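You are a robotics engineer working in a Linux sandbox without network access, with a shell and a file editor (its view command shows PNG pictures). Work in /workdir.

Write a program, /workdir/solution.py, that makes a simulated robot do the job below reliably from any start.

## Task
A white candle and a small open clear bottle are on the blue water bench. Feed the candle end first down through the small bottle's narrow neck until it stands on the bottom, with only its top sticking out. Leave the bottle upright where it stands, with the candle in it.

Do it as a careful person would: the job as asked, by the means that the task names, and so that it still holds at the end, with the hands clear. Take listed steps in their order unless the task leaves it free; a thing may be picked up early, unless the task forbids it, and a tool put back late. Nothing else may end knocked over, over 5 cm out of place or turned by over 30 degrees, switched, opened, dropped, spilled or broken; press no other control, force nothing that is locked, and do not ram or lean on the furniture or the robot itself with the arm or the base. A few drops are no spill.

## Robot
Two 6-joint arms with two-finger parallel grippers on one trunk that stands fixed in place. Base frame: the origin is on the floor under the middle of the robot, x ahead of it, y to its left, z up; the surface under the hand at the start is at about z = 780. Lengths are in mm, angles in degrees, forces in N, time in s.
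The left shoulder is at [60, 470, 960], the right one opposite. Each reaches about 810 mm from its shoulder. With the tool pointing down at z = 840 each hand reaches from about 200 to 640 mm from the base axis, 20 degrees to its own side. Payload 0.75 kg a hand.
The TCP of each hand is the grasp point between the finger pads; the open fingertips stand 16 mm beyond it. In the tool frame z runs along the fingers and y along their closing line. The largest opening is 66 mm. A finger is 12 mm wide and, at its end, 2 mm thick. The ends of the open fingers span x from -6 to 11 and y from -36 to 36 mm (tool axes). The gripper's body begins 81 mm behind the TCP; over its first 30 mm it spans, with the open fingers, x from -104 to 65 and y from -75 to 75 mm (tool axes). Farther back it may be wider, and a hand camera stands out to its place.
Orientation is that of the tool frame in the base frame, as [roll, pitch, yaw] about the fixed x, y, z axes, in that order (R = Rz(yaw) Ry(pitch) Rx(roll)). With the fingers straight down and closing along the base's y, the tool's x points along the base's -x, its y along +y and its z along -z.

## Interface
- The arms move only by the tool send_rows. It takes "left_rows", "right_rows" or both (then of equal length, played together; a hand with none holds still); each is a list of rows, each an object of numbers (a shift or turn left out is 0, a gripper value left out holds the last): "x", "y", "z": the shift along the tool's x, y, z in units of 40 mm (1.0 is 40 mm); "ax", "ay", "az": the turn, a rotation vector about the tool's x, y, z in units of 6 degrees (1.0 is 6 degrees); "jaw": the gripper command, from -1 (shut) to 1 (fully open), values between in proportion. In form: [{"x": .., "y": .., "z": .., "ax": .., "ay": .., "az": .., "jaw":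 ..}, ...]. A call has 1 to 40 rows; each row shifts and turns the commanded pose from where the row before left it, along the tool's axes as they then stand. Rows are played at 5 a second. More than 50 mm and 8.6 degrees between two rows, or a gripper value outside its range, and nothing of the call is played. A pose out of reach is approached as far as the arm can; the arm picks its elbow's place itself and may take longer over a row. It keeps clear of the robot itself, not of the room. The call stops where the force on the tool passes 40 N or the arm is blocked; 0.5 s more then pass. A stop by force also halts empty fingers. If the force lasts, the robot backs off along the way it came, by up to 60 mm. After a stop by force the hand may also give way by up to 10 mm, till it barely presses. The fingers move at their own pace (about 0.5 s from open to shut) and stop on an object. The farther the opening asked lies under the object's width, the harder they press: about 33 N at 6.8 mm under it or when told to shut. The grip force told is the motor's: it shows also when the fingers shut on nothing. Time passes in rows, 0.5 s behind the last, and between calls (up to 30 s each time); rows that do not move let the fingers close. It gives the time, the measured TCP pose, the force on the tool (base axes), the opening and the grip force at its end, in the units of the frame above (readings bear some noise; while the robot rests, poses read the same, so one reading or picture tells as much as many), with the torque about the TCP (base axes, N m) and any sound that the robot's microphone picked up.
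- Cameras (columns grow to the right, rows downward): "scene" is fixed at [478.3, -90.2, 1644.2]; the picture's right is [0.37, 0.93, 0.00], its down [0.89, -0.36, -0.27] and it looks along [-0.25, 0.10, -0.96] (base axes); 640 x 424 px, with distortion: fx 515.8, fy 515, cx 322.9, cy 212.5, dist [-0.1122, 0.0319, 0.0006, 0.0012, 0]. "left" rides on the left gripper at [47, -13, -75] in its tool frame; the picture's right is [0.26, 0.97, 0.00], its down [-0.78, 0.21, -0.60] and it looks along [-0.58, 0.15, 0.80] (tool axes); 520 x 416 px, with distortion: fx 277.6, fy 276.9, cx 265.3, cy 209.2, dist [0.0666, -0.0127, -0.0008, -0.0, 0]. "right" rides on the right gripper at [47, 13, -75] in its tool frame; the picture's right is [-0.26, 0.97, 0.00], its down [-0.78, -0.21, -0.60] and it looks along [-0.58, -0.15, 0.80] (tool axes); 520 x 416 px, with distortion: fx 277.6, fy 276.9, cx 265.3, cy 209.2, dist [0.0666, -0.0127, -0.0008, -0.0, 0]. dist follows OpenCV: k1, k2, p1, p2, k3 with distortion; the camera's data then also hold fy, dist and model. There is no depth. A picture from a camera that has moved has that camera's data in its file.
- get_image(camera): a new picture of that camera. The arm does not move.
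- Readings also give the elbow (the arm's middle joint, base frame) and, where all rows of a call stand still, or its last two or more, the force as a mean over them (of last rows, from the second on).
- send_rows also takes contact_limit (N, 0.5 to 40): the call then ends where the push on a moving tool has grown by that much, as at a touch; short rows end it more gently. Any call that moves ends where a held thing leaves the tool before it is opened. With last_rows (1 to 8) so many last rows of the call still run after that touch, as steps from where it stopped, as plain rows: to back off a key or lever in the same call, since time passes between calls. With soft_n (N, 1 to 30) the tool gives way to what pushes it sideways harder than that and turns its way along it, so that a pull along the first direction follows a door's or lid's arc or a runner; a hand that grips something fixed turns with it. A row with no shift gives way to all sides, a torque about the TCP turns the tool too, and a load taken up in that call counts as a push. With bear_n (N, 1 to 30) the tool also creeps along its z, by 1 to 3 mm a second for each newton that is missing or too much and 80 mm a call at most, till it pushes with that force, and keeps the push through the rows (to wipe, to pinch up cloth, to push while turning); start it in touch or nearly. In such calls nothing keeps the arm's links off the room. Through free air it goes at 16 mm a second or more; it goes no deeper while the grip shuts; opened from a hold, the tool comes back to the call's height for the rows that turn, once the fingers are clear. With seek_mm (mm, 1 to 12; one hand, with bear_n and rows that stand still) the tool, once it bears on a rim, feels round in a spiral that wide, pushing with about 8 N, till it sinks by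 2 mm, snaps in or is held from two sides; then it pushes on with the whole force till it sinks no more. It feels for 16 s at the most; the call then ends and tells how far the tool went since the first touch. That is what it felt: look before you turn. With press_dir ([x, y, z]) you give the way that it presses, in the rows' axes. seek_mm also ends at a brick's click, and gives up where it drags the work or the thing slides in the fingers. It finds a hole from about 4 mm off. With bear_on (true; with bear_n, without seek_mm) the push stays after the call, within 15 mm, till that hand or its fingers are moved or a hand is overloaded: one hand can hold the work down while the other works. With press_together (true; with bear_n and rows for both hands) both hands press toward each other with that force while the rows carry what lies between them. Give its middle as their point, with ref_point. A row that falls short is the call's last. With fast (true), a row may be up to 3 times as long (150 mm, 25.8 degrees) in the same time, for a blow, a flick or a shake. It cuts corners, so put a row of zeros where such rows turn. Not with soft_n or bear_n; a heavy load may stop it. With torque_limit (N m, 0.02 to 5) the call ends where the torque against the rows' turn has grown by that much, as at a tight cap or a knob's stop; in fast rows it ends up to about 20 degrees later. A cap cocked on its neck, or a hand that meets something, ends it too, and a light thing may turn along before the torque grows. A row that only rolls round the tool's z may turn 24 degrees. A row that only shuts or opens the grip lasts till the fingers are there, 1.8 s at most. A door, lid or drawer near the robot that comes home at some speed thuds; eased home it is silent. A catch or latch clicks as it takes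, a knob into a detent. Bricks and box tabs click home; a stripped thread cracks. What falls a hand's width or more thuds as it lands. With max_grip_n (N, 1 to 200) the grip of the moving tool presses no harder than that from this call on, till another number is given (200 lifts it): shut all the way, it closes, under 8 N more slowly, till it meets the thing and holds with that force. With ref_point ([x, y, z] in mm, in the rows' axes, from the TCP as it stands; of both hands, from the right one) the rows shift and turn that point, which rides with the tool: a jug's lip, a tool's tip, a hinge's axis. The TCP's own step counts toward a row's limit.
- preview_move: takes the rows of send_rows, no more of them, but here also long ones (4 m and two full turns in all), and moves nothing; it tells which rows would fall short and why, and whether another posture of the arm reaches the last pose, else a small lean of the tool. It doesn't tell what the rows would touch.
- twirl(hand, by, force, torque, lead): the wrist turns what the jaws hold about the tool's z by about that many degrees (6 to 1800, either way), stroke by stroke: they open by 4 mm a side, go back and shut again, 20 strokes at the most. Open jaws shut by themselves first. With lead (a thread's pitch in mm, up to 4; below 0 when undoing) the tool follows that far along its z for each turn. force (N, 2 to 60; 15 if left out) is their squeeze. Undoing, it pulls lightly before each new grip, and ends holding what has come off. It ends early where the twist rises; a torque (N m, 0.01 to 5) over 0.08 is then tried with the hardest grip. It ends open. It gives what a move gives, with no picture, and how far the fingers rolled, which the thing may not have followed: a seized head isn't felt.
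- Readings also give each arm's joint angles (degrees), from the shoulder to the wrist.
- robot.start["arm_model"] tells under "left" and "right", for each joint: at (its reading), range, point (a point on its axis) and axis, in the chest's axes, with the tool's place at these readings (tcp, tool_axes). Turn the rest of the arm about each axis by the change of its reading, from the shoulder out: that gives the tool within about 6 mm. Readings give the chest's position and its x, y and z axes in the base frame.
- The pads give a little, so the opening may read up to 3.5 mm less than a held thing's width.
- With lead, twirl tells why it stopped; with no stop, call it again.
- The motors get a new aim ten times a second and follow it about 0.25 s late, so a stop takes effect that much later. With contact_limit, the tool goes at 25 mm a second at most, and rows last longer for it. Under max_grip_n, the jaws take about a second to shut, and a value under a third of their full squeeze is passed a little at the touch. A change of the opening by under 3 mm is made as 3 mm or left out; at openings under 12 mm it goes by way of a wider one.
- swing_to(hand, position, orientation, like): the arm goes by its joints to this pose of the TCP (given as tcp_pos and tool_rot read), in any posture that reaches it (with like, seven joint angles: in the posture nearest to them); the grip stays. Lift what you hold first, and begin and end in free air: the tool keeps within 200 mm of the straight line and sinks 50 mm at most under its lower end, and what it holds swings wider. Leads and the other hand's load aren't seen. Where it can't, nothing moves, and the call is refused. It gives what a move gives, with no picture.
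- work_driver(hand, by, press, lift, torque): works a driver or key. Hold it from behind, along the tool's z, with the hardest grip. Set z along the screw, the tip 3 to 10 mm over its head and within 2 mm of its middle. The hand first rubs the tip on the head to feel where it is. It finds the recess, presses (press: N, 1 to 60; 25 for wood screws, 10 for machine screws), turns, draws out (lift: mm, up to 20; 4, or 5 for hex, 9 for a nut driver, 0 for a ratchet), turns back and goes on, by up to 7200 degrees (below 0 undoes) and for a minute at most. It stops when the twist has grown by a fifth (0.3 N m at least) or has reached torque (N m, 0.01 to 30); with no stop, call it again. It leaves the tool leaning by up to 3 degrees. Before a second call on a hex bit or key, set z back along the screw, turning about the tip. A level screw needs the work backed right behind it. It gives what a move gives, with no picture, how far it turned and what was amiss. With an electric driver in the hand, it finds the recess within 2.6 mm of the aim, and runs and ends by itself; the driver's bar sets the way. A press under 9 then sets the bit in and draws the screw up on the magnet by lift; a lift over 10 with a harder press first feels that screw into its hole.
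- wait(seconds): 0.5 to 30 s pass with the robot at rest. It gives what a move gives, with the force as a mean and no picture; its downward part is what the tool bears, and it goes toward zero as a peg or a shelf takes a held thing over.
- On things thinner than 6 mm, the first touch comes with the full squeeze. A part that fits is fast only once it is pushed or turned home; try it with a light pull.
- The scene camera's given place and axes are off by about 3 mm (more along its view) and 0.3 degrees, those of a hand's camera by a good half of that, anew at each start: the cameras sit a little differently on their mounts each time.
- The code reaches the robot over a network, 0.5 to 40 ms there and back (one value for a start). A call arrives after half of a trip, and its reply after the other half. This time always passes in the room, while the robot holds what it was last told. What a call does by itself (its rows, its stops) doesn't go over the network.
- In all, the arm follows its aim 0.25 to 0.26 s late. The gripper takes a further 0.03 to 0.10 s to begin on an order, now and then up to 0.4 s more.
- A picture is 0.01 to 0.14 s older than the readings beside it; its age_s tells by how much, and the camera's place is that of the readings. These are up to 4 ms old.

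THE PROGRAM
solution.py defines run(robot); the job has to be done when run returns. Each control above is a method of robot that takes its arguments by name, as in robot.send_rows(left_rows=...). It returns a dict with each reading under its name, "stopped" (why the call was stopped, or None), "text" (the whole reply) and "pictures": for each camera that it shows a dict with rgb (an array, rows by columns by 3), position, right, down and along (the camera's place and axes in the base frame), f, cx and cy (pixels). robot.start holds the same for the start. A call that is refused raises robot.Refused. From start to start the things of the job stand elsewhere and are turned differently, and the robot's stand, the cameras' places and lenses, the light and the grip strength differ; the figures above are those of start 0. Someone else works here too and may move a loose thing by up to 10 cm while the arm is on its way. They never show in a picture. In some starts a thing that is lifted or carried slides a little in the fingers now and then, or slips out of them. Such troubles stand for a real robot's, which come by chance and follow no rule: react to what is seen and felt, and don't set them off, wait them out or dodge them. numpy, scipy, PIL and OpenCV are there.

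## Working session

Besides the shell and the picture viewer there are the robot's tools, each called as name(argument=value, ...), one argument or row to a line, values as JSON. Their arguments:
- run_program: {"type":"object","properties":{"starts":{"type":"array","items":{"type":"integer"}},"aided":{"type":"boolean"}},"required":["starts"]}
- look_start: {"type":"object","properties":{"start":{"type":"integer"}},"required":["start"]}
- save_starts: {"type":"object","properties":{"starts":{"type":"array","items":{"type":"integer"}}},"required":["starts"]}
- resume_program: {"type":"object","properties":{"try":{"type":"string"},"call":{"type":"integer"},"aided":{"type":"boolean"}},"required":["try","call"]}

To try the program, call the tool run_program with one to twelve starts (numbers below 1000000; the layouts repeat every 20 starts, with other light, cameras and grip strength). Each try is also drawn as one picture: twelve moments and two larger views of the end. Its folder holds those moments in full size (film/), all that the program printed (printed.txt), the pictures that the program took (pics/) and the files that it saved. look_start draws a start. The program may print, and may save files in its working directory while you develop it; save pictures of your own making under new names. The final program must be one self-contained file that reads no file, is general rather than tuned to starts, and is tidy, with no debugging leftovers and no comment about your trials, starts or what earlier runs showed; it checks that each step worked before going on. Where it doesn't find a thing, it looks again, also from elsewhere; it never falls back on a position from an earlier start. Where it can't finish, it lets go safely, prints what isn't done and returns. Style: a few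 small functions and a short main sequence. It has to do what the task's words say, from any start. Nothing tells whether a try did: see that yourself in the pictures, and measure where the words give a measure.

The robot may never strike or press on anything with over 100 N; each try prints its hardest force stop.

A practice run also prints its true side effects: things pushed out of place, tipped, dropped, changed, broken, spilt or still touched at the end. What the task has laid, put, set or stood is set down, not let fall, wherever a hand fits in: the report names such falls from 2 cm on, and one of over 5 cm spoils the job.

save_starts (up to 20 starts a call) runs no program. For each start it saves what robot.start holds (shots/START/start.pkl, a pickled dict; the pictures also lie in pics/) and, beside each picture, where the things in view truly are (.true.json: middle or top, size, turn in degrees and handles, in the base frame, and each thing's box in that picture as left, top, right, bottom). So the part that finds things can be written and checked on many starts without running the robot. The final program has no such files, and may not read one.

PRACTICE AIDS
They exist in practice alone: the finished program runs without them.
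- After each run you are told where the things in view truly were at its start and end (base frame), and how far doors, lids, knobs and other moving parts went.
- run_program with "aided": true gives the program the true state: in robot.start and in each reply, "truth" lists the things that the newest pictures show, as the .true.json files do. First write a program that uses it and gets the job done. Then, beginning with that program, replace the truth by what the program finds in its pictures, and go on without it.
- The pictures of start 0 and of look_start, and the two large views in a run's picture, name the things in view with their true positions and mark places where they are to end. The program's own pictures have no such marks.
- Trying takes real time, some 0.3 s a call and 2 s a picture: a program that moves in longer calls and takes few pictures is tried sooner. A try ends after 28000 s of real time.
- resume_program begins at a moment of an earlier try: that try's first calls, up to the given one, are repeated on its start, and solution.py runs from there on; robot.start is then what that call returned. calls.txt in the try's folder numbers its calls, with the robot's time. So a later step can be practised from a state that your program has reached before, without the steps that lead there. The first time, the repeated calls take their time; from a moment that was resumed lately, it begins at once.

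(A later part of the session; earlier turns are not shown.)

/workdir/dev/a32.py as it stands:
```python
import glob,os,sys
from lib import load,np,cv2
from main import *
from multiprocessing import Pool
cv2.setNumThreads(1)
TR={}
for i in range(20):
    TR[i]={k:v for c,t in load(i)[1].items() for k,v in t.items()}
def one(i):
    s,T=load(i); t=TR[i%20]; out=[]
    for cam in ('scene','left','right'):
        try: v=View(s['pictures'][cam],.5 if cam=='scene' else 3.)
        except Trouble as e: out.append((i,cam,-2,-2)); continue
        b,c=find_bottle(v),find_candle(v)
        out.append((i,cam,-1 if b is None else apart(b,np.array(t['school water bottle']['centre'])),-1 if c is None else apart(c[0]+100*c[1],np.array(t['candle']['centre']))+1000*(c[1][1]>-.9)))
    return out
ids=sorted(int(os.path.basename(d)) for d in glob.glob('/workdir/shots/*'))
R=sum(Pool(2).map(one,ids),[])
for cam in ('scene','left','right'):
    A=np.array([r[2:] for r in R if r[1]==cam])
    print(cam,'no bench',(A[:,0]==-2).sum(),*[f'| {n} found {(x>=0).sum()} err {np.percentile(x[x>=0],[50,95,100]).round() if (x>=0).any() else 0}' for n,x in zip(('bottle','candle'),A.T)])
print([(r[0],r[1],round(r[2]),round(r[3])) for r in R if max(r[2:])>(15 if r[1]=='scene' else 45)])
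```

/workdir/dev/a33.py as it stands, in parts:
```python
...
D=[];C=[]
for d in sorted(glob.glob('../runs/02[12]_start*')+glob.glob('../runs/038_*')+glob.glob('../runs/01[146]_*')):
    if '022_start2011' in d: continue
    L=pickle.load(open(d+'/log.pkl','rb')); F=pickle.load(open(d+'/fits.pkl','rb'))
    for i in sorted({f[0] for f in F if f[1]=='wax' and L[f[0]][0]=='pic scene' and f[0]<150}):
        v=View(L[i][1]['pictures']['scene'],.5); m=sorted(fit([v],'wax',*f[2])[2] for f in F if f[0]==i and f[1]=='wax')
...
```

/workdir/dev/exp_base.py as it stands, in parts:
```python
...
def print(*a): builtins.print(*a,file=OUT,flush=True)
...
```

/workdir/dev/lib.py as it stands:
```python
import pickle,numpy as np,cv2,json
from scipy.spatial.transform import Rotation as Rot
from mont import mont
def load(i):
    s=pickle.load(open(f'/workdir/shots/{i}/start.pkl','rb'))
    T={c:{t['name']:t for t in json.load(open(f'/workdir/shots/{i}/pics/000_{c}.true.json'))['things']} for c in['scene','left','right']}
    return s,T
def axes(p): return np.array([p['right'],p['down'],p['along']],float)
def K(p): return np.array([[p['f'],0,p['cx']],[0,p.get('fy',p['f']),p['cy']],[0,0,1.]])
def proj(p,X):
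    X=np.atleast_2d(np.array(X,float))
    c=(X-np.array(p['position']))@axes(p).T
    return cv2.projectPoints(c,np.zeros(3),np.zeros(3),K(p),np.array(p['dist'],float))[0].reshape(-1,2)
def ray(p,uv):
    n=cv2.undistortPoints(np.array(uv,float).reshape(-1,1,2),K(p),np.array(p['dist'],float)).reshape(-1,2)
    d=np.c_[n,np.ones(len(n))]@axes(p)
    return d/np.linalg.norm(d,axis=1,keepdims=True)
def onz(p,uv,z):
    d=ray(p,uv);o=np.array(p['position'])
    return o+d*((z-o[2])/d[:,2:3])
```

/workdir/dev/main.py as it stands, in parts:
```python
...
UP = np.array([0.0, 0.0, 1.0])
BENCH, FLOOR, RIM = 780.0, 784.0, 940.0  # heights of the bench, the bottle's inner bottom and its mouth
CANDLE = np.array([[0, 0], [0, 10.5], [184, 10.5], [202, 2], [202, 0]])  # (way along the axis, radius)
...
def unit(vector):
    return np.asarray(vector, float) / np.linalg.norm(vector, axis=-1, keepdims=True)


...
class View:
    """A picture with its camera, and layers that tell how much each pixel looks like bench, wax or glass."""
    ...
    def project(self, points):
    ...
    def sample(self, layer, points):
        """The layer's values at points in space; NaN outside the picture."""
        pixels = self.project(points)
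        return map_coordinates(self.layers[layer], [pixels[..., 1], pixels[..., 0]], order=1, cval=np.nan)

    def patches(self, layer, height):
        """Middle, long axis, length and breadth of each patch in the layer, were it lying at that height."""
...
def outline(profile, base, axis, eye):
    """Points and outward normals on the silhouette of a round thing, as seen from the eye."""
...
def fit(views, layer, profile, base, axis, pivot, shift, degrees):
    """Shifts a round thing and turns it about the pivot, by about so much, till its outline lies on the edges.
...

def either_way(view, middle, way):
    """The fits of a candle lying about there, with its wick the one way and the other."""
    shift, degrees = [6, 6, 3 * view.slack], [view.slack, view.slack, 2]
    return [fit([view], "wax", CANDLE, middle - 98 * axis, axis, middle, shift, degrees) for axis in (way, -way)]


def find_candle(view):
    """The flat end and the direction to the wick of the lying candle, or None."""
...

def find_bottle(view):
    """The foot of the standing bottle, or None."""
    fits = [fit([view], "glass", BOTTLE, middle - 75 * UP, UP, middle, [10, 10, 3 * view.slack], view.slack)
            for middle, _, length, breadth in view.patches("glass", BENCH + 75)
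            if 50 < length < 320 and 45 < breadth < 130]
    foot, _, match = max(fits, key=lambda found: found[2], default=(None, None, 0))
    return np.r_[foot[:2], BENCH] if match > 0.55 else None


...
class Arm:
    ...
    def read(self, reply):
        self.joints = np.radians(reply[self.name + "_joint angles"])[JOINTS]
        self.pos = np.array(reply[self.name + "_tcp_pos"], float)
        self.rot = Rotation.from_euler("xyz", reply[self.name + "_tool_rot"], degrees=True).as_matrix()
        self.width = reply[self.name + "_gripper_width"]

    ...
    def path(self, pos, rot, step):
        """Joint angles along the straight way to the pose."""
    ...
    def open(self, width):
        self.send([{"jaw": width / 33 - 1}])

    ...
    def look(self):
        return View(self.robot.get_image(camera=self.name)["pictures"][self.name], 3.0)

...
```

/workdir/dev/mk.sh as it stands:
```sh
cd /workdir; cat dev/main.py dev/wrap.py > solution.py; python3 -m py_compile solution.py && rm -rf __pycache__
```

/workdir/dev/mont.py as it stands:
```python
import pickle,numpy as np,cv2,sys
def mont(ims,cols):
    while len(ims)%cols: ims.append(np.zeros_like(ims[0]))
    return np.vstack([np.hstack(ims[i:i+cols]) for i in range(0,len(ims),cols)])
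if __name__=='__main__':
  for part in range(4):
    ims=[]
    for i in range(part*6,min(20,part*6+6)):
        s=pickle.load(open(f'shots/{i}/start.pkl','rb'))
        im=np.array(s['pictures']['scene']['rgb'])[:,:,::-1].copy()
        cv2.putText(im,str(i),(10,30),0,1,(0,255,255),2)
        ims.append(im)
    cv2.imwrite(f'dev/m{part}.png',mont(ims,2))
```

```bash
cd /workdir/dev; export OMP_NUM_THREADS=1; cat > a34.py <<'E'
from lib import load,np,cv2
from main import *
s,T=load(3227); v=View(s['pictures']['scene'],.5); c=find_candle(v); print(c, T['scene'].get('candle'))
for middle, way, length, breadth in v.patches("wax", BENCH + 9):
    print(middle.round(), way.round(2), round(length), round(breadth))
    if 150 < length < 280 and 10 < breadth < 40:
        for f in either_way(v,middle,way): print('   ',f[0].round(),f[1].round(2),round(f[2],3))
px=v.project(outline(CANDLE,*c,v.eye)[0]); x,y=px.mean(0).astype(int)
a=np.ascontiguousarray(s['pictures']['scene']['rgb'][...,::-1]); b=cv2.cvtColor(np.uint8(v.layers['wax']*255),cv2.COLOR_GRAY2BGR)
cv2.imwrite('v.png',cv2.resize(np.hstack([im[y-70:y+70,x-70:x+70] for im in (a,b)]),None,fx=3,fy=3))
E
python3 a34.py
```

```text
(array([374.5244208 ,  25.20150056, 789.        ]), array([ 0.00396413,  0.99999214, -0.        ])) {'name': 'candle', 'centre': [370.0, 120.0, 789.0], 'size': [21.0, 18.0, 200.0], 'yaw': 0.0, 'tilt': 90, 'foot_top_z': [780.0, 798.0], 'handles': [[370.0, 120.0, 789.0]], 'box': [371, 184, 420, 256]}
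[ 200. -221.  789.] [-0.1  1.   0. ] 49 36
[311.  62. 789.] [-0.94  0.35  0.  ] 63 30
[375. 121. 789.] [0. 1. 0.] 207 25
    [375.  25. 789.] [ 0.    1.   -0.01] 0.957
    [375. 218. 791.] [-0.   -1.   -0.01] 0.943
[596. 497. 789.] [0.99 0.11 0.  ] 80 30
```

View /workdir/dev/v.png

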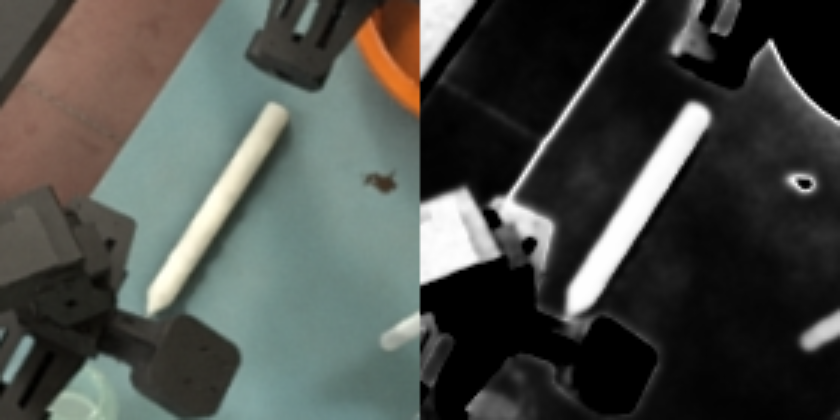

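```bash
cd /workdir/dev; export OMP_NUM_THREADS=1; cat > a35.py <<'E'
import glob,os,sys,pickle
from lib import load,np,cv2
from main import *
from multiprocessing import Pool
cv2.setNumThreads(1)
def fill(view, middle, way, lo=84, hi=110):
    ends = np.mgrid[lo:hi:2, -12:13:2].reshape(2, -1).T @ [way, np.cross(UP, way)]
    return [np.nanmean(view.sample("wax", middle + k * ends)) for k in (-1, 1)]
def taper(view, middle, way):
    s=np.arange(-125,126)
    g = np.mgrid[-125:126, -14:15].transpose(1,2,0) @ [way, np.cross(UP, way)]
    w=np.nan_to_num(view.sample('wax',middle+g)).sum(1); w/=np.median(w)
    out=[]
    for h in (w[125::-1],w[125:]):
        a=np.argmax(h<.8); b=np.argmax(h<.35); out.append(b-a)
    return out
def corners(view, base, axis):
    side=np.cross(UP,axis)
    f=lambda s,r: np.nanmean(view.sample('wax',np.array([base+s*axis+k*r*side for k in (-1,1)])))
    return f(6,7.5)-f(196,7.5)
def one(i):
    s,T=load(i); out=[]
    for cam in ('scene','left','right'):
        try: v=View(s['pictures'][cam],.5 if cam=='scene' else 3.)
        except Trouble as e: continue
        for middle, way, length, breadth in v.patches("wax", BENCH + 9):
            if 150 < length < 280 and 10 < breadth < 40:
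                if way[1]>0: way=-way
                F=either_way(v,middle,way)
                if max(f[2] for f in F)>.9:
                    b,a,_=max(F,key=lambda f:f[2]); m=b+100*a; a=a*np.sign(a@way); t=taper(v,m,a)
                    out.append((i,cam,F[0][2]-F[1][2],corners(v,*F[0][:2])-corners(v,*F[1][:2]),t[1]-t[0],corners(v,*F[0][:2]),corners(v,*F[1][:2])))
    return out
ids=sorted(int(os.path.basename(d)) for d in glob.glob('/workdir/shots/*'))
R=sum(Pool(2).map(one,ids),[])
pickle.dump(R,open('a35.pkl','wb'))
for cam in ('scene','left','right'):
    A=np.array([r[2:] for r in R if r[1]==cam])
    if len(A):
        print(cam,len(A))
        for n,x in zip(('match','corners','taper','c right','c rev'),A.T): print('   ',n,np.percentile(x,[0,1,5,50,95,100]).round(2))
print([r for r in R if r[2]<.05])
E
time python3 a35.py
```

```text
scene 236
    match [-0.01  0.05  0.08  0.2   0.27  0.3 ]
    corners [-0.01  0.11  0.41  0.76  1.07  1.33]
    taper [-68.  -36.3   4.    6.    7.   15. ]
    c right [0.31 0.4  0.55 0.76 0.85 0.91]
    c rev [-0.53 -0.42 -0.33 -0.02  0.3   0.92]
left 243
    match [0.01 0.04 0.06 0.15 0.21 0.22]
    corners [nan nan nan nan nan nan]
    taper [-2. -2.  4.  7. 28. 75.]
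    c right [nan nan nan nan nan nan]
    c rev [nan nan nan nan nan nan]
right 13
    match [0.13 0.13 0.13 0.17 0.26 0.29]
    corners [nan nan nan nan nan nan]
    taper [ 4.    4.12  4.6   7.   11.8  13.  ]
    c right [nan nan nan nan nan nan]
    c rev [nan nan nan nan nan nan]
[(3013, 'left', np.float64(0.03407338883749622), np.float64(-0.12625694296550538), np.int64(-2), np.float64(0.01437430322980382), np.float64(0.1406312461953092)), (3070, 'left', np.float64(0.014285714285714346), np.float64(-0.007738057754228755), np.int64(-2), np.float64(-0.003223036650738087), np.float64(0.004515021103490668)), (3131, 'scene', np.float64(0.049645390070921946), np.float64(0.5626711173880254), np.int64(5), np.float64(0.5882765139465534), np.float64(0.025605396558528004)), (3191, 'scene', np.float64(0.02877697841726623), np.float64(0.5760068896018657), np.int64(5), np.float64(0.598813779574026), np.float64(0.022806889972160294)), (3217, 'left', np.float64(0.03623188405797095), np.float64(0.9472944984407321), np.int64(0), np.float64(0.9505843137253865), np.float64(0.0032898152846544404)), (3227, 'scene', np.float64(-0.013977389516957928), np.float64(0.4545297077863325), np.int64(15), np.float64(0.6324547727672295), np.float64(0.177925064980897)), (3230, 'scene', np.float64(0.04255319148936165), np.float64(0.5419925723193896), np.int64(5), np.float64(0.5799719013069103), np.float64(0.037979328987520766))]/workdir/dev/a35.py:19: RuntimeWarning: Mean of empty slice
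  f=lambda s,r: np.nanmean(view.sample('wax',np.array([base+s*axis+k*r*side for k in (-1,1)])))
/workdir/dev/a35.py:19: RuntimeWarning: Mean of empty slice
  f=lambda s,r: np.nanmean(view.sample('wax',np.array([base+s*axis+k*r*side for k in (-1,1)])))

real	1m14.986s
user	2m13.770s
sys	0m3.538s
```

```bash
cd /workdir/dev; export OMP_NUM_THREADS=1; cat > a36.py <<'E'
import pickle
from lib import load,np,cv2
from main import *
R=pickle.load(open('a35.pkl','rb'))
sel=[r for r in R if (r[1]=='scene' and (r[3]<.35 or r[2]<.05 or r[4]<3)) or (r[1]!='scene' and (r[2]<.05 or r[4]<2 or not r[3]>.2))]
tiles=[]
for r in sel[:24]:
    print(r[0],r[1],*[round(float(x),2) for x in r[2:]])
    s,T=load(r[0]); v=View(s['pictures'][r[1]],.5 if r[1]=='scene' else 3); b,a=find_candle(v)
    if a[1]>0: b,a=b+200*a,-a
    g=np.mgrid[-25:26,-25:226].transpose(1,2,0)@[np.cross(UP,a),a]+b
    px=np.float32(v.project(g)); im=cv2.remap(np.ascontiguousarray(s['pictures'][r[1]]['rgb'][...,::-1]),px[...,0],px[...,1],cv2.INTER_LINEAR)
    w=cv2.cvtColor(np.uint8(np.nan_to_num(v.sample('wax',g))*255),cv2.COLOR_GRAY2BGR)
    t=np.hstack([im,w]); cv2.putText(t,f'{r[0]} {r[1][0]}',(90,12),0,.4,(0,0,255),1); tiles.append(t)
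while len(tiles)%2: tiles.append(tiles[0]*0)
cv2.imwrite('v.png',np.vstack([np.hstack(tiles[i:i+2]) for i in range(0,len(tiles),2)]))
print(len(sel))
E
python3 a36.py
```

```text
12 scene 0.11 0.17 2.0 0.47 0.3
12 left 0.08 nan 23.0 nan nan
3007 left 0.19 nan 20.0 nan nan
3013 left 0.03 -0.13 -2.0 0.01 0.14
3017 scene 0.24 0.34 4.0 0.77 0.43
3027 left 0.16 nan 21.0 nan nan
3037 left 0.17 1.31 0.0 0.94 -0.37
3041 left 0.1 nan 31.0 nan nan
3044 scene 0.09 0.11 -9.0 0.72 0.62
3052 right 0.17 nan 7.0 nan nan
3054 scene 0.17 0.28 8.0 0.9 0.62
3058 scene 0.21 0.26 9.0 0.8 0.54
3066 right 0.21 nan 8.0 nan nan
3067 scene 0.12 0.66 -37.0 0.81 0.16
3067 left 0.18 nan 20.0 nan nan
3070 left 0.01 -0.01 -2.0 -0.0 0.0
3072 right 0.13 nan 7.0 nan nan
3093 scene 0.18 0.11 -14.0 0.75 0.65
3103 scene 0.19 0.2 4.0 0.38 0.18
3119 left 0.07 0.02 0.0 0.01 -0.01
3126 right 0.15 nan 7.0 nan nan
3131 scene 0.05 0.56 5.0 0.59 0.03
3132 left 0.2 nan 27.0 nan nan
3134 scene 0.2 0.92 -44.0 0.7 -0.23
55
```

View /workdir/dev/v.png

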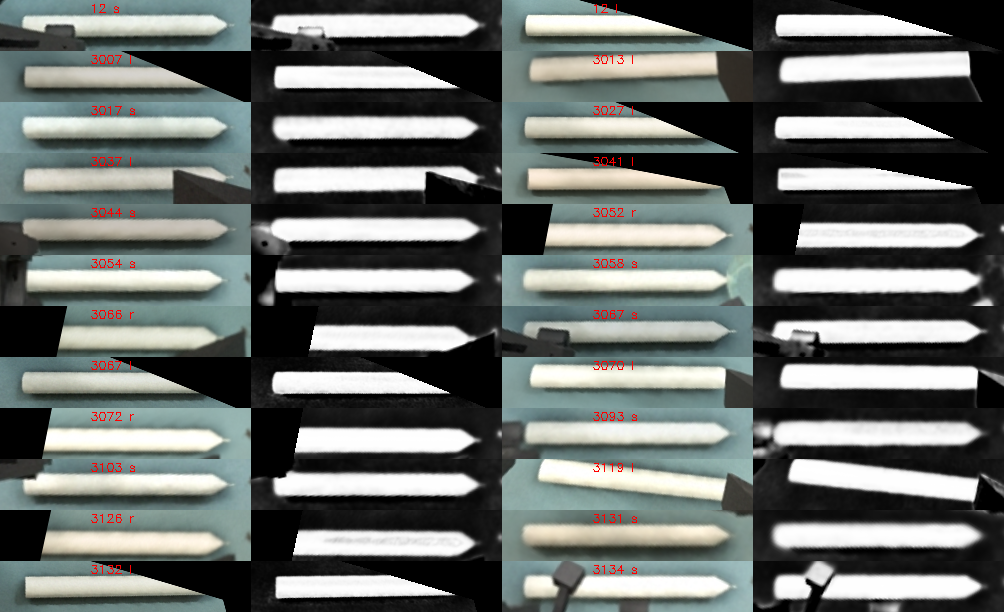

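```bash
cd /workdir/dev; export OMP_NUM_THREADS=1; cp main.py main_v5.py; python3 - <<'E'
s=open('main.py').read()
a=s.index('def either_way'); b=s.index('def find_bottle(view)')
s=s[:a]+'''def pointed(view, base, axis):
    """How much more wax the view shows at the corners of the lying candle's flat end than beside its tip."""
    corners = base + np.array([[6, 7.5], [6, -7.5], [196, 7.5], [196, -7.5]]) @ [axis, np.cross(UP, axis)]
    return np.nan_to_num(view.sample("wax", corners) @ [0.5, 0.5, -0.5, -0.5])


def find_candle(view):
    """The flat end and the direction to the wick of the lying candle, or None."""
    shift, degrees = [6, 6, 3 * view.slack], [view.slack, view.slack, 2]
    fits = [fit([view], "wax", CANDLE, middle - 98 * axis, axis, middle, shift, degrees)
            for middle, way, length, breadth in view.patches("wax", BENCH + 9)
            if 150 < length < 280 and 10 < breadth < 40 for axis in (way, -way)]
    base, axis, match = max(fits, key=lambda found: found[2] + pointed(view, *found[:2]) / 4, default=(None, None, 0))
    return (np.r_[base[:2], BENCH + 9], unit(axis * [1, 1, 0])) if match > 0.9 else None


'''+s[b:]
open('main.py','w').write(s)
E
awk 'length>120' main.py; time python3 a32.py
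cat > a37.py <<'E'
from lib import load,np,cv2
from main import *
import glob,pickle
from multiprocessing import Pool
cv2.setNumThreads(1)
def one(d):
    L=pickle.load(open(d+'/log.pkl','rb')); out=[]
    p=next(r['pictures']['scene'] for n,r in L if n=='pic scene')
    for blur in (0,1.0,1.6):
        q=dict(p)
        if blur: q['rgb']=cv2.GaussianBlur(p['rgb'],(0,0),blur)
        v=View(q,.5); best=None
        for middle, way, length, breadth in v.patches("wax", BENCH + 9):
            if 150 < length < 280 and 10 < breadth < 40:
                if way[1]>0: way=-way
                F=[fit([v],"wax",CANDLE,middle-98*a,a,middle,[6,6,1.5],[.5,.5,2]) for a in (way,-way)]
                r=(F[0][2],F[0][2]-F[1][2],F[0][2]-F[1][2]+(pointed(v,*F[0][:2])-pointed(v,*F[1][:2]))/4)
                if best is None or r[0]>best[0]: best=r
        out.append(best or (0,np.nan,np.nan))
    return out
D=sorted(glob.glob('../runs/02[12]_start*')+glob.glob('../runs/03[89]_*')+glob.glob('../runs/01[146]_*'))
A=np.array(Pool(2).map(one,D))
for k,blur in enumerate((0,1,1.6)):
    print('blur',blur,len(A),*[f'| {n} {np.nanpercentile(A[:,k,j],[0,5,50]).round(2)}' for j,n in enumerate(('match','old margin','new margin'))])
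E
python3 a37.py
```

```text
scene no bench 0 | bottle found 268 err [ 4.  9. 12.] | candle found 236 err [ 4.  9. 11.]
left no bench 0 | bottle found 50 err [16. 38. 39.] | candle found 243 err [12. 30. 40.]
right no bench 0 | bottle found 284 err [13. 31. 39.] | candle found 13 err [26. 35. 35.]
[]
blur 0 53 | match [0.97 1.   1.  ] | old margin [0.09 0.12 0.2 ] | new margin [0.23 0.28 0.41]
blur 1 53 | match [0.99 1.   1.  ] | old margin [0.07 0.1  0.19] | new margin [0.19 0.24 0.39]
blur 1.6 53 | match [0.95 1.   1.  ] | old margin [0.03 0.05 0.19] | new margin [0.12 0.17 0.36]
real	1m43.242s
user	3m5.205s
sys	0m3.279s
```

```bash
cd /workdir; sh dev/mk.sh; wc -l solution.py
```

```text
692 solution.py
```

run_program(
  starts=[5000,5001,5002,5003,5004,5005,5006,5007,5008,5009,5010,5011],
)

```text
start 5000: the program ran to its end; ended at 89 s after 61 calls; force stops 0; side effects: none; picture: runs/040_start5000/film.png
truly, at the start (base frame, mm): candle middle [420.0, 70.0, 789.0], turned 0.0 degrees; school bottle top [391.0, -156.0, 784.0], turned 115.0 degrees; school water bottle middle [391.0, -156.0, 860.0], turned 115.0 degrees; bottle cap middle [400.0, -270.0, 788.0], turned -90.0 degrees; urn tap lever middle [535.0, -340.0, 953.0], turned to 0.0 degrees (shut 0.0, open 60.0); hand-wash bucket tap middle [595.0, 320.0, 1009.0], turned to 0.0 degrees (shut 0.0, open 90.0); catch basin middle [520.0, 320.0, 815.0], turned 134.0 degrees; urn heat dial middle [582.0, -280.0, 831.0], turned to 180.0 degrees (shut 180.0, open 0.0); bottled water with its pump middle [707.0, -10.0, 960.0], turned -90.0 degrees
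truly, at the end (base frame, mm): candle middle [391.0, -155.0, 884.0], turned 4.0 degrees; urn tap lever middle [535.0, -340.0, 953.0], turned to 0.0 degrees (shut 0.0, open 60.0); school water bottle middle [391.0, -156.0, 860.0], turned 115.0 degrees; bottle cap middle [400.0, -270.0, 788.0], turned -90.0 degrees; hand-wash bucket tap middle [595.0, 320.0, 1009.0], turned to 0.0 degrees (shut 0.0, open 90.0); blue drinking cup middle [421.0, 520.0, 833.0], turned -12.0 degrees; catch basin middle [520.0, 320.0, 815.0], turned 134.0 degrees; urn heat dial middle [582.0, -280.0, 831.0], turned to 180.0 degrees (shut 180.0, open 0.0)
truly, parts that move: urn tap lever turns from 0 (shut) to 60 (open) degrees: 0 at the start, 0 to 0 on the way, 0 at the end; hand-wash bucket tap turns from 0 (shut) to 90 (open) degrees: 0 at the start, 0 to 0 on the way, 0 at the end; urn heat dial turns from 180 (shut) to 0 (open) degrees: 180 at the start, 180 to 180 on the way, 180 at the end
The candle stands in the bottle.

start 5001: the program ran to its end; ended at 172 s after 124 calls; force stops 0; side effects: none; picture: runs/040_start5001/film.png
truly, at the start (base frame, mm): candle middle [420.0, 120.0, 789.0], turned 0.0 degrees; school bottle top [399.0, -67.0, 784.0], turned -41.0 degrees; school water bottle middle [399.0, -67.0, 860.0], turned -41.0 degrees; urn tap lever middle [535.0, -290.0, 953.0], turned to 0.0 degrees (shut 0.0, open 60.0); bottle cap middle [400.0, -220.0, 788.0], turned -90.0 degrees; urn heat dial middle [582.0, -230.0, 831.0], turned to 180.0 degrees (shut 180.0, open 0.0); hand-wash bucket tap middle [595.0, 370.0, 1009.0], turned to 0.0 degrees (shut 0.0, open 90.0); catch basin middle [520.0, 370.0, 815.0], turned 134.0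 degrees; urn middle [665.0, -290.0, 975.0], turned -90.0 degrees
truly, at the end (base frame, mm): candle middle [401.0, -68.0, 884.0], turned -1.0 degrees; school bottle top [399.0, -67.0, 784.0], turned -41.0 degrees; urn tap lever middle [535.0, -290.0, 953.0], turned to 0.0 degrees (shut 0.0, open 60.0); bottle cap middle [400.0, -220.0, 788.0], turned -90.0 degrees; hand-wash bucket tap middle [595.0, 370.0, 1009.0], turned to 0.0 degrees (shut 0.0, open 90.0); school water bottle middle [399.0, -67.0, 860.0], turned -41.0 degrees; catch basin middle [520.0, 370.0, 815.0], turned 134.0 degrees; blue drinking cup middle [421.0, 570.0, 833.0], turned -12.0 degrees; urn heat dial middle [582.0, -230.0, 831.0], turned to 180.0 degrees (shut 180.0, open 0.0)
truly, parts that move: urn tap lever turns from 0 (shut) to 60 (open) degrees: 0 at the start, 0 to 0 on the way, 0 at the end; urn heat dial turns from 180 (shut) to 0 (open) degrees: 180 at the start, 180 to 180 on the way, 180 at the end; hand-wash bucket tap turns from 0 (shut) to 90 (open) degrees: 0 at the start, 0 to 0 on the way, 0 at the end
The candle stands in the bottle.

start 5002: the program ran to its end; ended at 96 s after 67 calls; force stops 0; side effects: none; picture: runs/040_start5002/film.png
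truly, at the start (base frame, mm): candle middle [370.0, 120.0, 789.0], turned 0.0 degrees; school bottle top [370.0, -103.0, 784.0], turned 92.0 degrees; school water bottle middle [370.0, -103.0, 860.0], turned 92.0 degrees; bottle cap middle [350.0, -220.0, 788.0], turned -90.0 degrees; urn tap lever middle [485.0, -290.0, 953.0], turned to 0.0 degrees (shut 0.0, open 60.0); urn heat dial middle [532.0, -230.0, 831.0], turned to 180.0 degrees (shut 180.0, open 0.0); hand-wash bucket tap middle [545.0, 370.0, 1009.0], turned to 0.0 degrees (shut 0.0, open 90.0); water treatment plunger middle [678.0, 200.0, 1106.0], slid to -0.0 (shut 0.0, open 16.0); urn middle [615.0, -290.0, 975.0], turned -90.0 degrees; catch basin middle [470.0, 370.0, 815.0], turned 134.0 degrees; bottled water with its pump middle [657.0, 40.0, 960.0], turned -90.0 degrees; urn lid middle [641.0, -290.0, 1187.0], turned -90.0 degrees; bottle pump middle [690.0, 40.0, 1178.0], slid to -0.0 (shut 0.0, open 26.0); hand-wash bucket middle [677.0, 370.0, 1080.0], turned -90.0 degrees
truly, at the end (base frame, mm): candle middle [371.0, -101.0, 884.0], turned 14.0 degrees; school bottle top [370.0, -103.0, 784.0], turned 92.0 degrees; urn tap lever middle [485.0, -290.0, 953.0], turned to 0.0 degrees (shut 0.0, open 60.0); hand-wash bucket tap middle [545.0, 370.0, 1009.0], turned to 0.0 degrees (shut 0.0, open 90.0); bottle cap middle [350.0, -220.0, 788.0], turned -90.0 degrees; school water bottle middle [370.0, -103.0, 860.0], turned 92.0 degrees; catch basin middle [470.0, 370.0, 815.0], turned 134.0 degrees; blue drinking cup middle [371.0, 570.0, 833.0], turned -12.0 degrees; urn heat dial middle [532.0, -230.0, 831.0], turned to 180.0 degrees (shut 180.0, open 0.0); urn lid middle [641.0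, -290.0, 1187.0], turned -90.0 degrees; water treatment plunger middle [678.0, 200.0, 1106.0], slid to -0.0 (shut 0.0, open 16.0); urn middle [615.0, -290.0, 975.0], turned -90.0 degrees; hand-wash bucket middle [677.0, 370.0, 1080.0], turned -90.0 degrees
truly, parts that move: urn tap lever turns from 0 (shut) to 60 (open) degrees: 0 at the start, 0 to 0 on the way, 0 at the end; urn heat dial turns from 180 (shut) to 0 (open) degrees: 180 at the start, 180 to 180 on the way, 180 at the end; hand-wash bucket tap turns from 0 (shut) to 90 (open) degrees: 0 at the start, 0 to 0 on the way, 0 at the end; water treatment plunger slides from 0 (shut) to 16 (open) mm: -0 at the start, -0 to -0 on the way, -0 at the end; bottle pump slides from 0 (shut) to 26 (open) mm: -0 at the start, -0 to -0 on the way, -0 at the end
The candle stands in the bottle.

start 5003: the program ran to its end; ended at 90 s after 61 calls; force stops 0; side effects: none; picture: runs/040_start5003/film.png
truly, at the start (base frame, mm): candle middle [420.0, 120.0, 789.0], turned 0.0 degrees; school bottle top [402.0, -97.0, 784.0], turned -100.0 degrees; school water bottle middle [402.0, -97.0, 860.0], turned -100.0 degrees; bottle cap middle [400.0, -220.0, 788.0], turned -90.0 degrees; urn tap lever middle [535.0, -290.0, 953.0], turned to 0.0 degrees (shut 0.0, open 60.0); hand-wash bucket tap middle [595.0, 370.0, 1009.0], turned to 0.0 degrees (shut 0.0, open 90.0); catch basin middle [520.0, 370.0, 815.0], turned 134.0 degrees; urn heat dial middle [582.0, -230.0, 831.0], turned to 180.0 degrees (shut 180.0, open 0.0); bottled water with its pump middle [707.0, 40.0, 960.0], turned -90.0 degrees
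truly, at the end (base frame, mm): candle middle [405.0, -96.0, 884.0], turned 5.0 degrees; school bottle top [402.0, -97.0, 784.0], turned -100.0 degrees; urn tap lever middle [535.0, -290.0, 953.0], turned to 0.0 degrees (shut 0.0, open 60.0); bottle cap middle [400.0, -220.0, 788.0], turned -90.0 degrees; hand-wash bucket tap middle [595.0, 370.0, 1009.0], turned to 0.0 degrees (shut 0.0, open 90.0); school water bottle middle [402.0, -97.0, 860.0], turned -100.0 degrees; catch basin middle [520.0, 370.0, 815.0], turned 134.0 degrees; blue drinking cup middle [421.0, 570.0, 833.0], turned -12.0 degrees; urn heat dial middle [582.0, -230.0, 831.0], turned to 180.0 degrees (shut 180.0, open 0.0)
truly, parts that move: urn tap lever turns from 0 (shut) to 60 (open) degrees: 0 at the start, 0 to 0 on the way, 0 at the end; hand-wash bucket tap turns from 0 (shut) to 90 (open) degrees: 0 at the start, 0 to 0 on the way, 0 at the end; urn heat dial turns from 180 (shut) to 0 (open) degrees: 180 at the start, 180 to 180 on the way, 180 at the end; water treatment plunger slides from 0 (shut) to 16 (open) mm: -0 at the start, -0 to -0 on the way, -0 at the end
The candle stands in the bottle.

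start 5004: the program ran to its end; ended at 124 s after 96 calls; force stops 0; side effects: none; picture: runs/040_start5004/film.png
truly, at the start (base frame, mm): candle middle [320.0, 170.0, 789.0], turned 0.0 degrees; school water bottle middle [326.0, -7.0, 860.0], turned -172.0 degrees; urn tap lever middle [435.0, -240.0, 953.0], turned to 0.0 degrees (shut 0.0, open 60.0); bottle cap middle [300.0, -170.0, 788.0], turned -90.0 degrees; urn heat dial middle [482.0, -180.0, 831.0], turned to 180.0 degrees (shut 180.0, open 0.0); hand-wash bucket tap middle [495.0, 420.0, 1009.0], turned to 0.0 degrees (shut 0.0, open 90.0); urn middle [565.0, -240.0, 975.0], turned -90.0 degrees; catch basin middle [420.0, 420.0, 815.0], turned 134.0 degrees; bottled water with its pump middle [607.0, 90.0, 960.0], turned -90.0 degrees; hand-wash bucket middle [627.0, 420.0, 1080.0], turned -90.0 degrees; bucket riser middle [650.0, 420.0, 870.0], turned -90.0 degrees
truly, at the end (base frame, mm): candle middle [328.0, -7.0, 884.0], turned -3.0 degrees; school bottle top [326.0, -7.0, 784.0], turned -172.0 degrees; urn tap lever middle [435.0, -240.0, 953.0], turned to 0.0 degrees (shut 0.0, open 60.0); hand-wash bucket tap middle [495.0, 420.0, 1009.0], turned to 0.0 degrees (shut 0.0, open 90.0); catch basin middle [420.0, 420.0, 815.0], turned 134.0 degrees; bottle cap middle [300.0, -170.0, 788.0], turned -90.0 degrees; urn heat dial middle [482.0, -180.0, 831.0], turned to 180.0 degrees (shut 180.0, open 0.0); hand-wash bucket middle [627.0, 420.0, 1080.0], turned -90.0 degrees; blue drinking cup middle [321.0, 620.0, 833.0], turned -12.0 degrees; urn middle [565.0, -240.0, 975.0], turned -90.0 degrees; school water bottle middle [326.0, -7.0, 860.0], turned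 -172.0 degrees; bucket riser middle [650.0, 420.0, 870.0], turned -90.0 degrees
truly, parts that move: urn tap lever turns from 0 (shut) to 60 (open) degrees: 0 at the start, 0 to 0 on the way, 0 at the end; urn heat dial turns from 180 (shut) to 0 (open) degrees: 180 at the start, 180 to 180 on the way, 180 at the end; hand-wash bucket tap turns from 0 (shut) to 90 (open) degrees: 0 at the start, 0 to 0 on the way, 0 at the end
The candle stands in the bottle.

start 5005: the program ran to its end; ended at 103 s after 72 calls; force stops 0; side effects: none; picture: runs/040_start5005/film.png
truly, at the start (base frame, mm): candle middle [320.0, 70.0, 789.0], turned 0.0 degrees; school bottle top [337.0, -138.0, 784.0], turned -63.0 degrees; school water bottle middle [337.0, -138.0, 860.0], turned -63.0 degrees; bottle cap middle [300.0, -270.0, 788.0], turned -90.0 degrees; urn heat dial middle [482.0, -280.0, 831.0], turned to 180.0 degrees (shut 180.0, open 0.0); hand-wash bucket tap middle [495.0, 320.0, 1009.0], turned to 0.0 degrees (shut 0.0, open 90.0); urn middle [565.0, -340.0, 975.0], turned -90.0 degrees; bottled water with its pump middle [607.0, -10.0, 960.0], turned -90.0 degrees; urn lid middle [591.0, -340.0, 1187.0], turned -90.0 degrees; catch basin middle [420.0, 320.0, 815.0], turned 134.0 degrees; hand-wash bucket middle [627.0, 320.0, 1080.0], turned -90.0 degrees; bucket riser middle [650.0, 320.0, 870.0], turned -90.0 degrees
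truly, at the end (base frame, mm): candle middle [337.0, -139.0, 884.0], turned 7.0 degrees; school bottle top [337.0, -138.0, 784.0], turned -63.0 degrees; urn tap lever middle [435.0, -340.0, 953.0], turned to 0.0 degrees (shut 0.0, open 60.0); hand-wash bucket tap middle [495.0, 320.0, 1009.0], turned to 0.0 degrees (shut 0.0, open 90.0); bottle cap middle [300.0, -270.0, 788.0], turned -90.0 degrees; school water bottle middle [337.0, -138.0, 860.0], turned -63.0 degrees; catch basin middle [420.0, 320.0, 815.0], turned 134.0 degrees; blue drinking cup middle [321.0, 520.0, 833.0], turned -12.0 degrees; urn heat dial middle [482.0, -280.0, 831.0], turned to 180.0 degrees (shut 180.0, open 0.0); urn lid middle [591.0, -340.0, 1187.0], turned -90.0 degrees; hand-wash bucket middle [627.0, 320.0, 1080.0], turned -90.0 degrees; urn middle [565.0, -340.0, 975.0], turned -90.0 degrees; bucket riser middle [650.0, 320.0, 870.0], turned -90.0 degrees
truly, parts that move: urn heat dial turns from 180 (shut) to 0 (open) degrees: 180 at the start, 180 to 180 on the way, 180 at the end; hand-wash bucket tap turns from 0 (shut) to 90 (open) degrees: 0 at the start, 0 to 0 on the way, 0 at the end; urn tap lever turns from 0 (shut) to 60 (open) degrees: 0 at the start, 0 to 0 on the way, 0 at the end
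The candle stands in the bottle.

start 5006: the program ran to its end; ended at 87 s after 59 calls; force stops 0; side effects: none; picture: runs/040_start5006/film.png
truly, at the start (base frame, mm): candle middle [370.0, 120.0, 789.0], turned 0.0 degrees; school bottle top [383.0, -97.0, 784.0], turned 70.0 degrees; urn tap lever middle [485.0, -290.0, 953.0], turned to 0.0 degrees (shut 0.0, open 60.0); school water bottle middle [383.0, -97.0, 860.0], turned 70.0 degrees; bottle cap middle [350.0, -220.0, 788.0], turned -90.0 degrees; hand-wash bucket tap middle [545.0, 370.0, 1009.0], turned to 0.0 degrees (shut 0.0, open 90.0); urn heat dial middle [532.0, -230.0, 831.0], turned to 180.0 degrees (shut 180.0, open 0.0); catch basin middle [470.0, 370.0, 815.0], turned 134.0 degrees; bottled water with its pump middle [657.0, 40.0, 960.0], turned -90.0 degrees; urn middle [615.0, -290.0, 975.0], turned -90.0 degrees; hand-wash bucket middle [677.0, 370.0, 1080.0], turned -90.0 degrees
truly, at the end (base frame, mm): candle middle [384.0, -96.0, 884.0], turned 6.0 degrees; school bottle top [383.0, -97.0, 784.0], turned 70.0 degrees; urn tap lever middle [485.0, -290.0, 953.0], turned to 0.0 degrees (shut 0.0, open 60.0); hand-wash bucket tap middle [545.0, 370.0, 1009.0], turned to 0.0 degrees (shut 0.0, open 90.0); bottle cap middle [350.0, -220.0, 788.0], turned -90.0 degrees; catch basin middle [470.0, 370.0, 815.0], turned 134.0 degrees; school water bottle middle [383.0, -97.0, 860.0], turned 70.0 degrees; blue drinking cup middle [371.0, 570.0, 833.0], turned -12.0 degrees; urn heat dial middle [532.0, -230.0, 831.0], turned to 180.0 degrees (shut 180.0, open 0.0); hand-wash bucket middle [677.0, 370.0, 1080.0], turned -90.0 degrees; urn middle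 [615.0, -290.0, 975.0], turned -90.0 degrees
truly, parts that move: urn tap lever turns from 0 (shut) to 60 (open) degrees: 0 at the start, 0 to 0 on the way, 0 at the end; hand-wash bucket tap turns from 0 (shut) to 90 (open) degrees: 0 at the start, 0 to 0 on the way, 0 at the end; urn heat dial turns from 180 (shut) to 0 (open) degrees: 180 at the start, 180 to 180 on the way, 180 at the end
The candle stands in the bottle.

start 5007: the program ran to its end; ended at 93 s after 63 calls; force stops 0; side effects: none; picture: runs/040_start5007/film.png
truly, at the start (base frame, mm): candle middle [370.0, 120.0, 789.0], turned 0.0 degrees; school bottle top [365.0, -93.0, 784.0], turned -83.0 degrees; school water bottle middle [365.0, -93.0, 860.0], turned -83.0 degrees; hand-wash bucket tap middle [545.0, 370.0, 1009.0], turned to 0.0 degrees (shut 0.0, open 90.0); catch basin middle [470.0, 370.0, 815.0], turned 134.0 degrees; urn tap lever middle [485.0, -290.0, 953.0], turned to 0.0 degrees (shut 0.0, open 60.0); bottled water with its pump middle [657.0, 40.0, 960.0], turned -90.0 degrees; bottle cap middle [350.0, -220.0, 788.0], turned -90.0 degrees; urn heat dial middle [532.0, -230.0, 831.0], turned to 180.0 degrees (shut 180.0, open 0.0); bottle pump middle [690.0, 40.0, 1178.0], slid to -0.0 (shut 0.0, open 26.0); hand-wash bucket middle [677.0, 370.0, 1080.0], turned -90.0 degrees; bucket riser middle [700.0, 370.0, 870.0], turned -90.0 degrees; blue drinking cup middle [371.0, 570.0, 833.0], turned -12.0 degrees
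truly, at the end (base frame, mm): candle middle [369.0, -91.0, 884.0], turned -7.0 degrees; urn tap lever middle [485.0, -290.0, 953.0], turned to 0.0 degrees (shut 0.0, open 60.0); hand-wash bucket tap middle [545.0, 370.0, 1009.0], turned to 0.0 degrees (shut 0.0, open 90.0); bottle cap middle [350.0, -220.0, 788.0], turned -90.0 degrees; catch basin middle [470.0, 370.0, 815.0], turned 134.0 degrees; school water bottle middle [365.0, -93.0, 860.0], turned -83.0 degrees; blue drinking cup middle [371.0, 570.0, 833.0], turned -12.0 degrees; urn heat dial middle [532.0, -230.0, 831.0], turned to 180.0 degrees (shut 180.0, open 0.0); urn middle [615.0, -290.0, 975.0], turned -90.0 degrees; hand-wash bucket middle [677.0, 370.0, 1080.0], turned -90.0 degrees
truly, parts that move: hand-wash bucket tap turns from 0 (shut) to 90 (open) degrees: 0 at the start, 0 to 0 on the way, 0 at the end; urn tap lever turns from 0 (shut) to 60 (open) degrees: 0 at the start, 0 to 0 on the way, 0 at the end; urn heat dial turns from 180 (shut) to 0 (open) degrees: 180 at the start, 180 to 180 on the way, 180 at the end; bottle pump slides from 0 (shut) to 26 (open) mm: -0 at the start, -0 to -0 on the way, -0 at the end; water treatment plunger slides from 0 (shut) to 16 (open) mm: -0 at the start, -0 to -0 on the way, -0 at the end
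The candle stands in the bottle.

start 5008: the program ran to its end; ended at 89 s after 61 calls; force stops 0; side effects: none; picture: runs/040_start5008/film.png
truly, at the start (base frame, mm): candle middle [320.0, 120.0, 789.0], turned 0.0 degrees; school bottle top [330.0, -103.0, 784.0], turned 20.0 degrees; school water bottle middle [330.0, -103.0, 860.0], turned 20.0 degrees; urn tap lever middle [435.0, -290.0, 953.0], turned to 0.0 degrees (shut 0.0, open 60.0); hand-wash bucket tap middle [495.0, 370.0, 1009.0], turned to 0.0 degrees (shut 0.0, open 90.0); bottle cap middle [300.0, -220.0, 788.0], turned -90.0 degrees; bottled water with its pump middle [607.0, 40.0, 960.0], turned -90.0 degrees; catch basin middle [420.0, 370.0, 815.0], turned 134.0 degrees; urn heat dial middle [482.0, -230.0, 831.0], turned to 180.0 degrees (shut 180.0, open 0.0); hand-wash bucket middle [627.0, 370.0, 1080.0], turned -90.0 degrees; bucket riser middle [650.0, 370.0, 870.0], turned -90.0 degrees; urn middle [565.0, -290.0, 975.0], turned -90.0 degrees
truly, at the end (base frame, mm): candle middle [333.0, -104.0, 884.0], turned 12.0 degrees; school bottle top [330.0, -103.0, 784.0], turned 20.0 degrees; urn tap lever middle [435.0, -290.0, 953.0], turned to 0.0 degrees (shut 0.0, open 60.0); bottle cap middle [300.0, -220.0, 788.0], turned -90.0 degrees; catch basin middle [420.0, 370.0, 815.0], turned 134.0 degrees; school water bottle middle [330.0, -103.0, 860.0], turned 20.0 degrees; urn heat dial middle [482.0, -230.0, 831.0], turned to 180.0 degrees (shut 180.0, open 0.0); urn middle [565.0, -290.0, 975.0], turned -90.0 degrees; hand-wash bucket middle [627.0, 370.0, 1080.0], turned -90.0 degrees; bucket riser middle [650.0, 370.0, 870.0], turned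 -90.0 degrees
truly, parts that move: urn tap lever turns from 0 (shut) to 60 (open) degrees: 0 at the start, 0 to 0 on the way, 0 at the end; hand-wash bucket tap turns from 0 (shut) to 90 (open) degrees: 0 at the start, 0 to 0 on the way, 0 at the end; urn heat dial turns from 180 (shut) to 0 (open) degrees: 180 at the start, 180 to 180 on the way, 180 at the end
The candle stands in the bottle.

start 5009: the program ran to its end; ended at 93 s after 63 calls; force stops 0; side effects: none; picture: runs/040_start5009/film.png
truly, at the start (base frame, mm): candle middle [370.0, 120.0, 789.0], turned 0.0 degrees; school bottle top [369.0, -93.0, 784.0], turned -132.0 degrees; school water bottle middle [369.0, -93.0, 860.0], turned -132.0 degrees; urn tap lever middle [485.0, -290.0, 953.0], turned to 0.0 degrees (shut 0.0, open 60.0); bottle cap middle [350.0, -220.0, 788.0], turned -90.0 degrees; catch basin middle [470.0, 370.0, 815.0], turned 134.0 degrees; bottled water with its pump middle [657.0, 40.0, 960.0], turned -90.0 degrees; urn heat dial middle [532.0, -230.0, 831.0], turned to 180.0 degrees (shut 180.0, open 0.0)
truly, at the end (base frame, mm): candle middle [371.0, -92.0, 884.0], turned 17.0 degrees; urn tap lever middle [485.0, -290.0, 953.0], turned to 0.0 degrees (shut 0.0, open 60.0); bottle cap middle [350.0, -220.0, 788.0], turned -90.0 degrees; school water bottle middle [369.0, -93.0, 860.0], turned -132.0 degrees; catch basin middle [470.0, 370.0, 815.0], turned 134.0 degrees; blue drinking cup middle [371.0, 570.0, 833.0], turned -12.0 degrees; urn heat dial middle [532.0, -230.0, 831.0], turned to 180.0 degrees (shut 180.0, open 0.0); urn middle [615.0, -290.0, 975.0], turned -90.0 degrees; hand-wash bucket middle [677.0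, 370.0, 1080.0], turned -90.0 degrees
truly, parts that move: urn tap lever turns from 0 (shut) to 60 (open) degrees: 0 at the start, 0 to 0 on the way, 0 at the end; urn heat dial turns from 180 (shut) to 0 (open) degrees: 180 at the start, 180 to 180 on the way, 180 at the end; hand-wash bucket tap turns from 0 (shut) to 90 (open) degrees: 0 at the start, 0 to 0 on the way, 0 at the end
The candle stands in the bottle.

start 5010: the program ran to its end; ended at 92 s after 62 calls; force stops 0; side effects: none; picture: runs/040_start5010/film.png
truly, at the start (base frame, mm): candle middle [420.0, 120.0, 789.0], turned 0.0 degrees; school bottle top [407.0, -142.0, 784.0], turned 8.0 degrees; school water bottle middle [407.0, -142.0, 860.0], turned 8.0 degrees; bottle cap middle [400.0, -220.0, 788.0], turned -90.0 degrees; urn tap lever middle [535.0, -290.0, 953.0], turned to 0.0 degrees (shut 0.0, open 60.0); urn heat dial middle [582.0, -230.0, 831.0], turned to 180.0 degrees (shut 180.0, open 0.0); catch basin middle [520.0, 370.0, 815.0], turned 134.0 degrees; urn middle [665.0, -290.0, 975.0], turned -90.0 degrees; bottled water with its pump middle [707.0, 40.0, 960.0], turned -90.0 degrees
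truly, at the end (base frame, mm): candle middle [409.0, -144.0, 884.0], turned 8.0 degrees; school bottle top [407.0, -142.0, 784.0], turned 8.0 degrees; urn tap lever middle [535.0, -290.0, 953.0], turned to 0.0 degrees (shut 0.0, open 60.0); school water bottle middle [407.0, -142.0, 860.0], turned 8.0 degrees; bottle cap middle [400.0, -220.0, 788.0], turned -90.0 degrees; catch basin middle [520.0, 370.0, 815.0], turned 134.0 degrees; blue drinking cup middle [421.0, 570.0, 833.0], turned -12.0 degrees; urn heat dial middle [582.0, -230.0, 831.0], turned to 180.0 degrees (shut 180.0, open 0.0)
truly, parts that move: urn tap lever turns from 0 (shut) to 60 (open) degrees: 0 at the start, 0 to 0 on the way, 0 at the end; urn heat dial turns from 180 (shut) to 0 (open) degrees: 180 at the start, 180 to 180 on the way, 180 at the end; hand-wash bucket tap turns from 0 (shut) to 90 (open) degrees: 0 at the start, 0 to 0 on the way, 0 at the end; water treatment plunger slides from 0 (shut) to 16 (open) mm: -0 at the start, -0 to -0 on the way, -0 at the end
The candle stands in the bottle.

start 5011: the program ran to its end; ended at 153 s after 103 calls; force stops 0; side effects: none; picture: runs/040_start5011/film.png
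truly, at the start (base frame, mm): candle middle [370.0, 170.0, 789.0], turned 0.0 degrees; school bottle top [379.0, -47.0, 784.0], turned 95.0 degrees; school water bottle middle [379.0, -47.0, 860.0], turned 95.0 degrees; hand-wash bucket tap middle [545.0, 420.0, 1009.0], turned to 0.0 degrees (shut 0.0, open 90.0); bottle cap middle [350.0, -170.0, 788.0], turned -90.0 degrees; urn tap lever middle [485.0, -240.0, 953.0], turned to 0.0 degrees (shut 0.0, open 60.0); catch basin middle [470.0, 420.0, 815.0], turned 134.0 degrees; urn heat dial middle [532.0, -180.0, 831.0], turned to 180.0 degrees (shut 180.0, open 0.0); hand-wash bucket middle [677.0, 420.0, 1080.0], turned -90.0 degrees; bucket riser middle [700.0, 420.0, 870.0], turned -90.0 degrees; bottled water with its pump middle [657.0, 90.0, 960.0], turned -90.0 degrees; urn middle [615.0, -240.0, 975.0], turned -90.0 degrees; blue drinking cup middle [371.0, 620.0, 833.0], turned -12.0 degrees; urn lid middle [641.0, -240.0, 1187.0], turned -90.0 degrees
truly, at the end (base frame, mm): candle middle [382.0, -46.0, 884.0], turned 17.0 degrees; urn tap lever middle [485.0, -240.0, 953.0], turned to 0.0 degrees (shut 0.0, open 60.0); bottle cap middle [350.0, -170.0, 788.0], turned -90.0 degrees; catch basin middle [470.0, 420.0, 815.0], turned 134.0 degrees; school water bottle middle [379.0, -47.0, 860.0], turned 95.0 degrees; urn heat dial middle [532.0, -180.0, 831.0], turned to 180.0 degrees (shut 180.0, open 0.0); urn lid middle [641.0, -240.0, 1187.0], turned -90.0 degrees; urn middle [615.0, -240.0, 975.0], turned -90.0 degrees
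truly, parts that move: hand-wash bucket tap turns from 0 (shut) to 90 (open) degrees: 0 at the start, 0 to 0 on the way, 0 at the end; urn tap lever turns from 0 (shut) to 60 (open) degrees: 0 at the start, 0 to 0 on the way, 0 at the end; urn heat dial turns from 180 (shut) to 0 (open) degrees: 180 at the start, 180 to 180 on the way, 180 at the end
The candle stands in the bottle.
```

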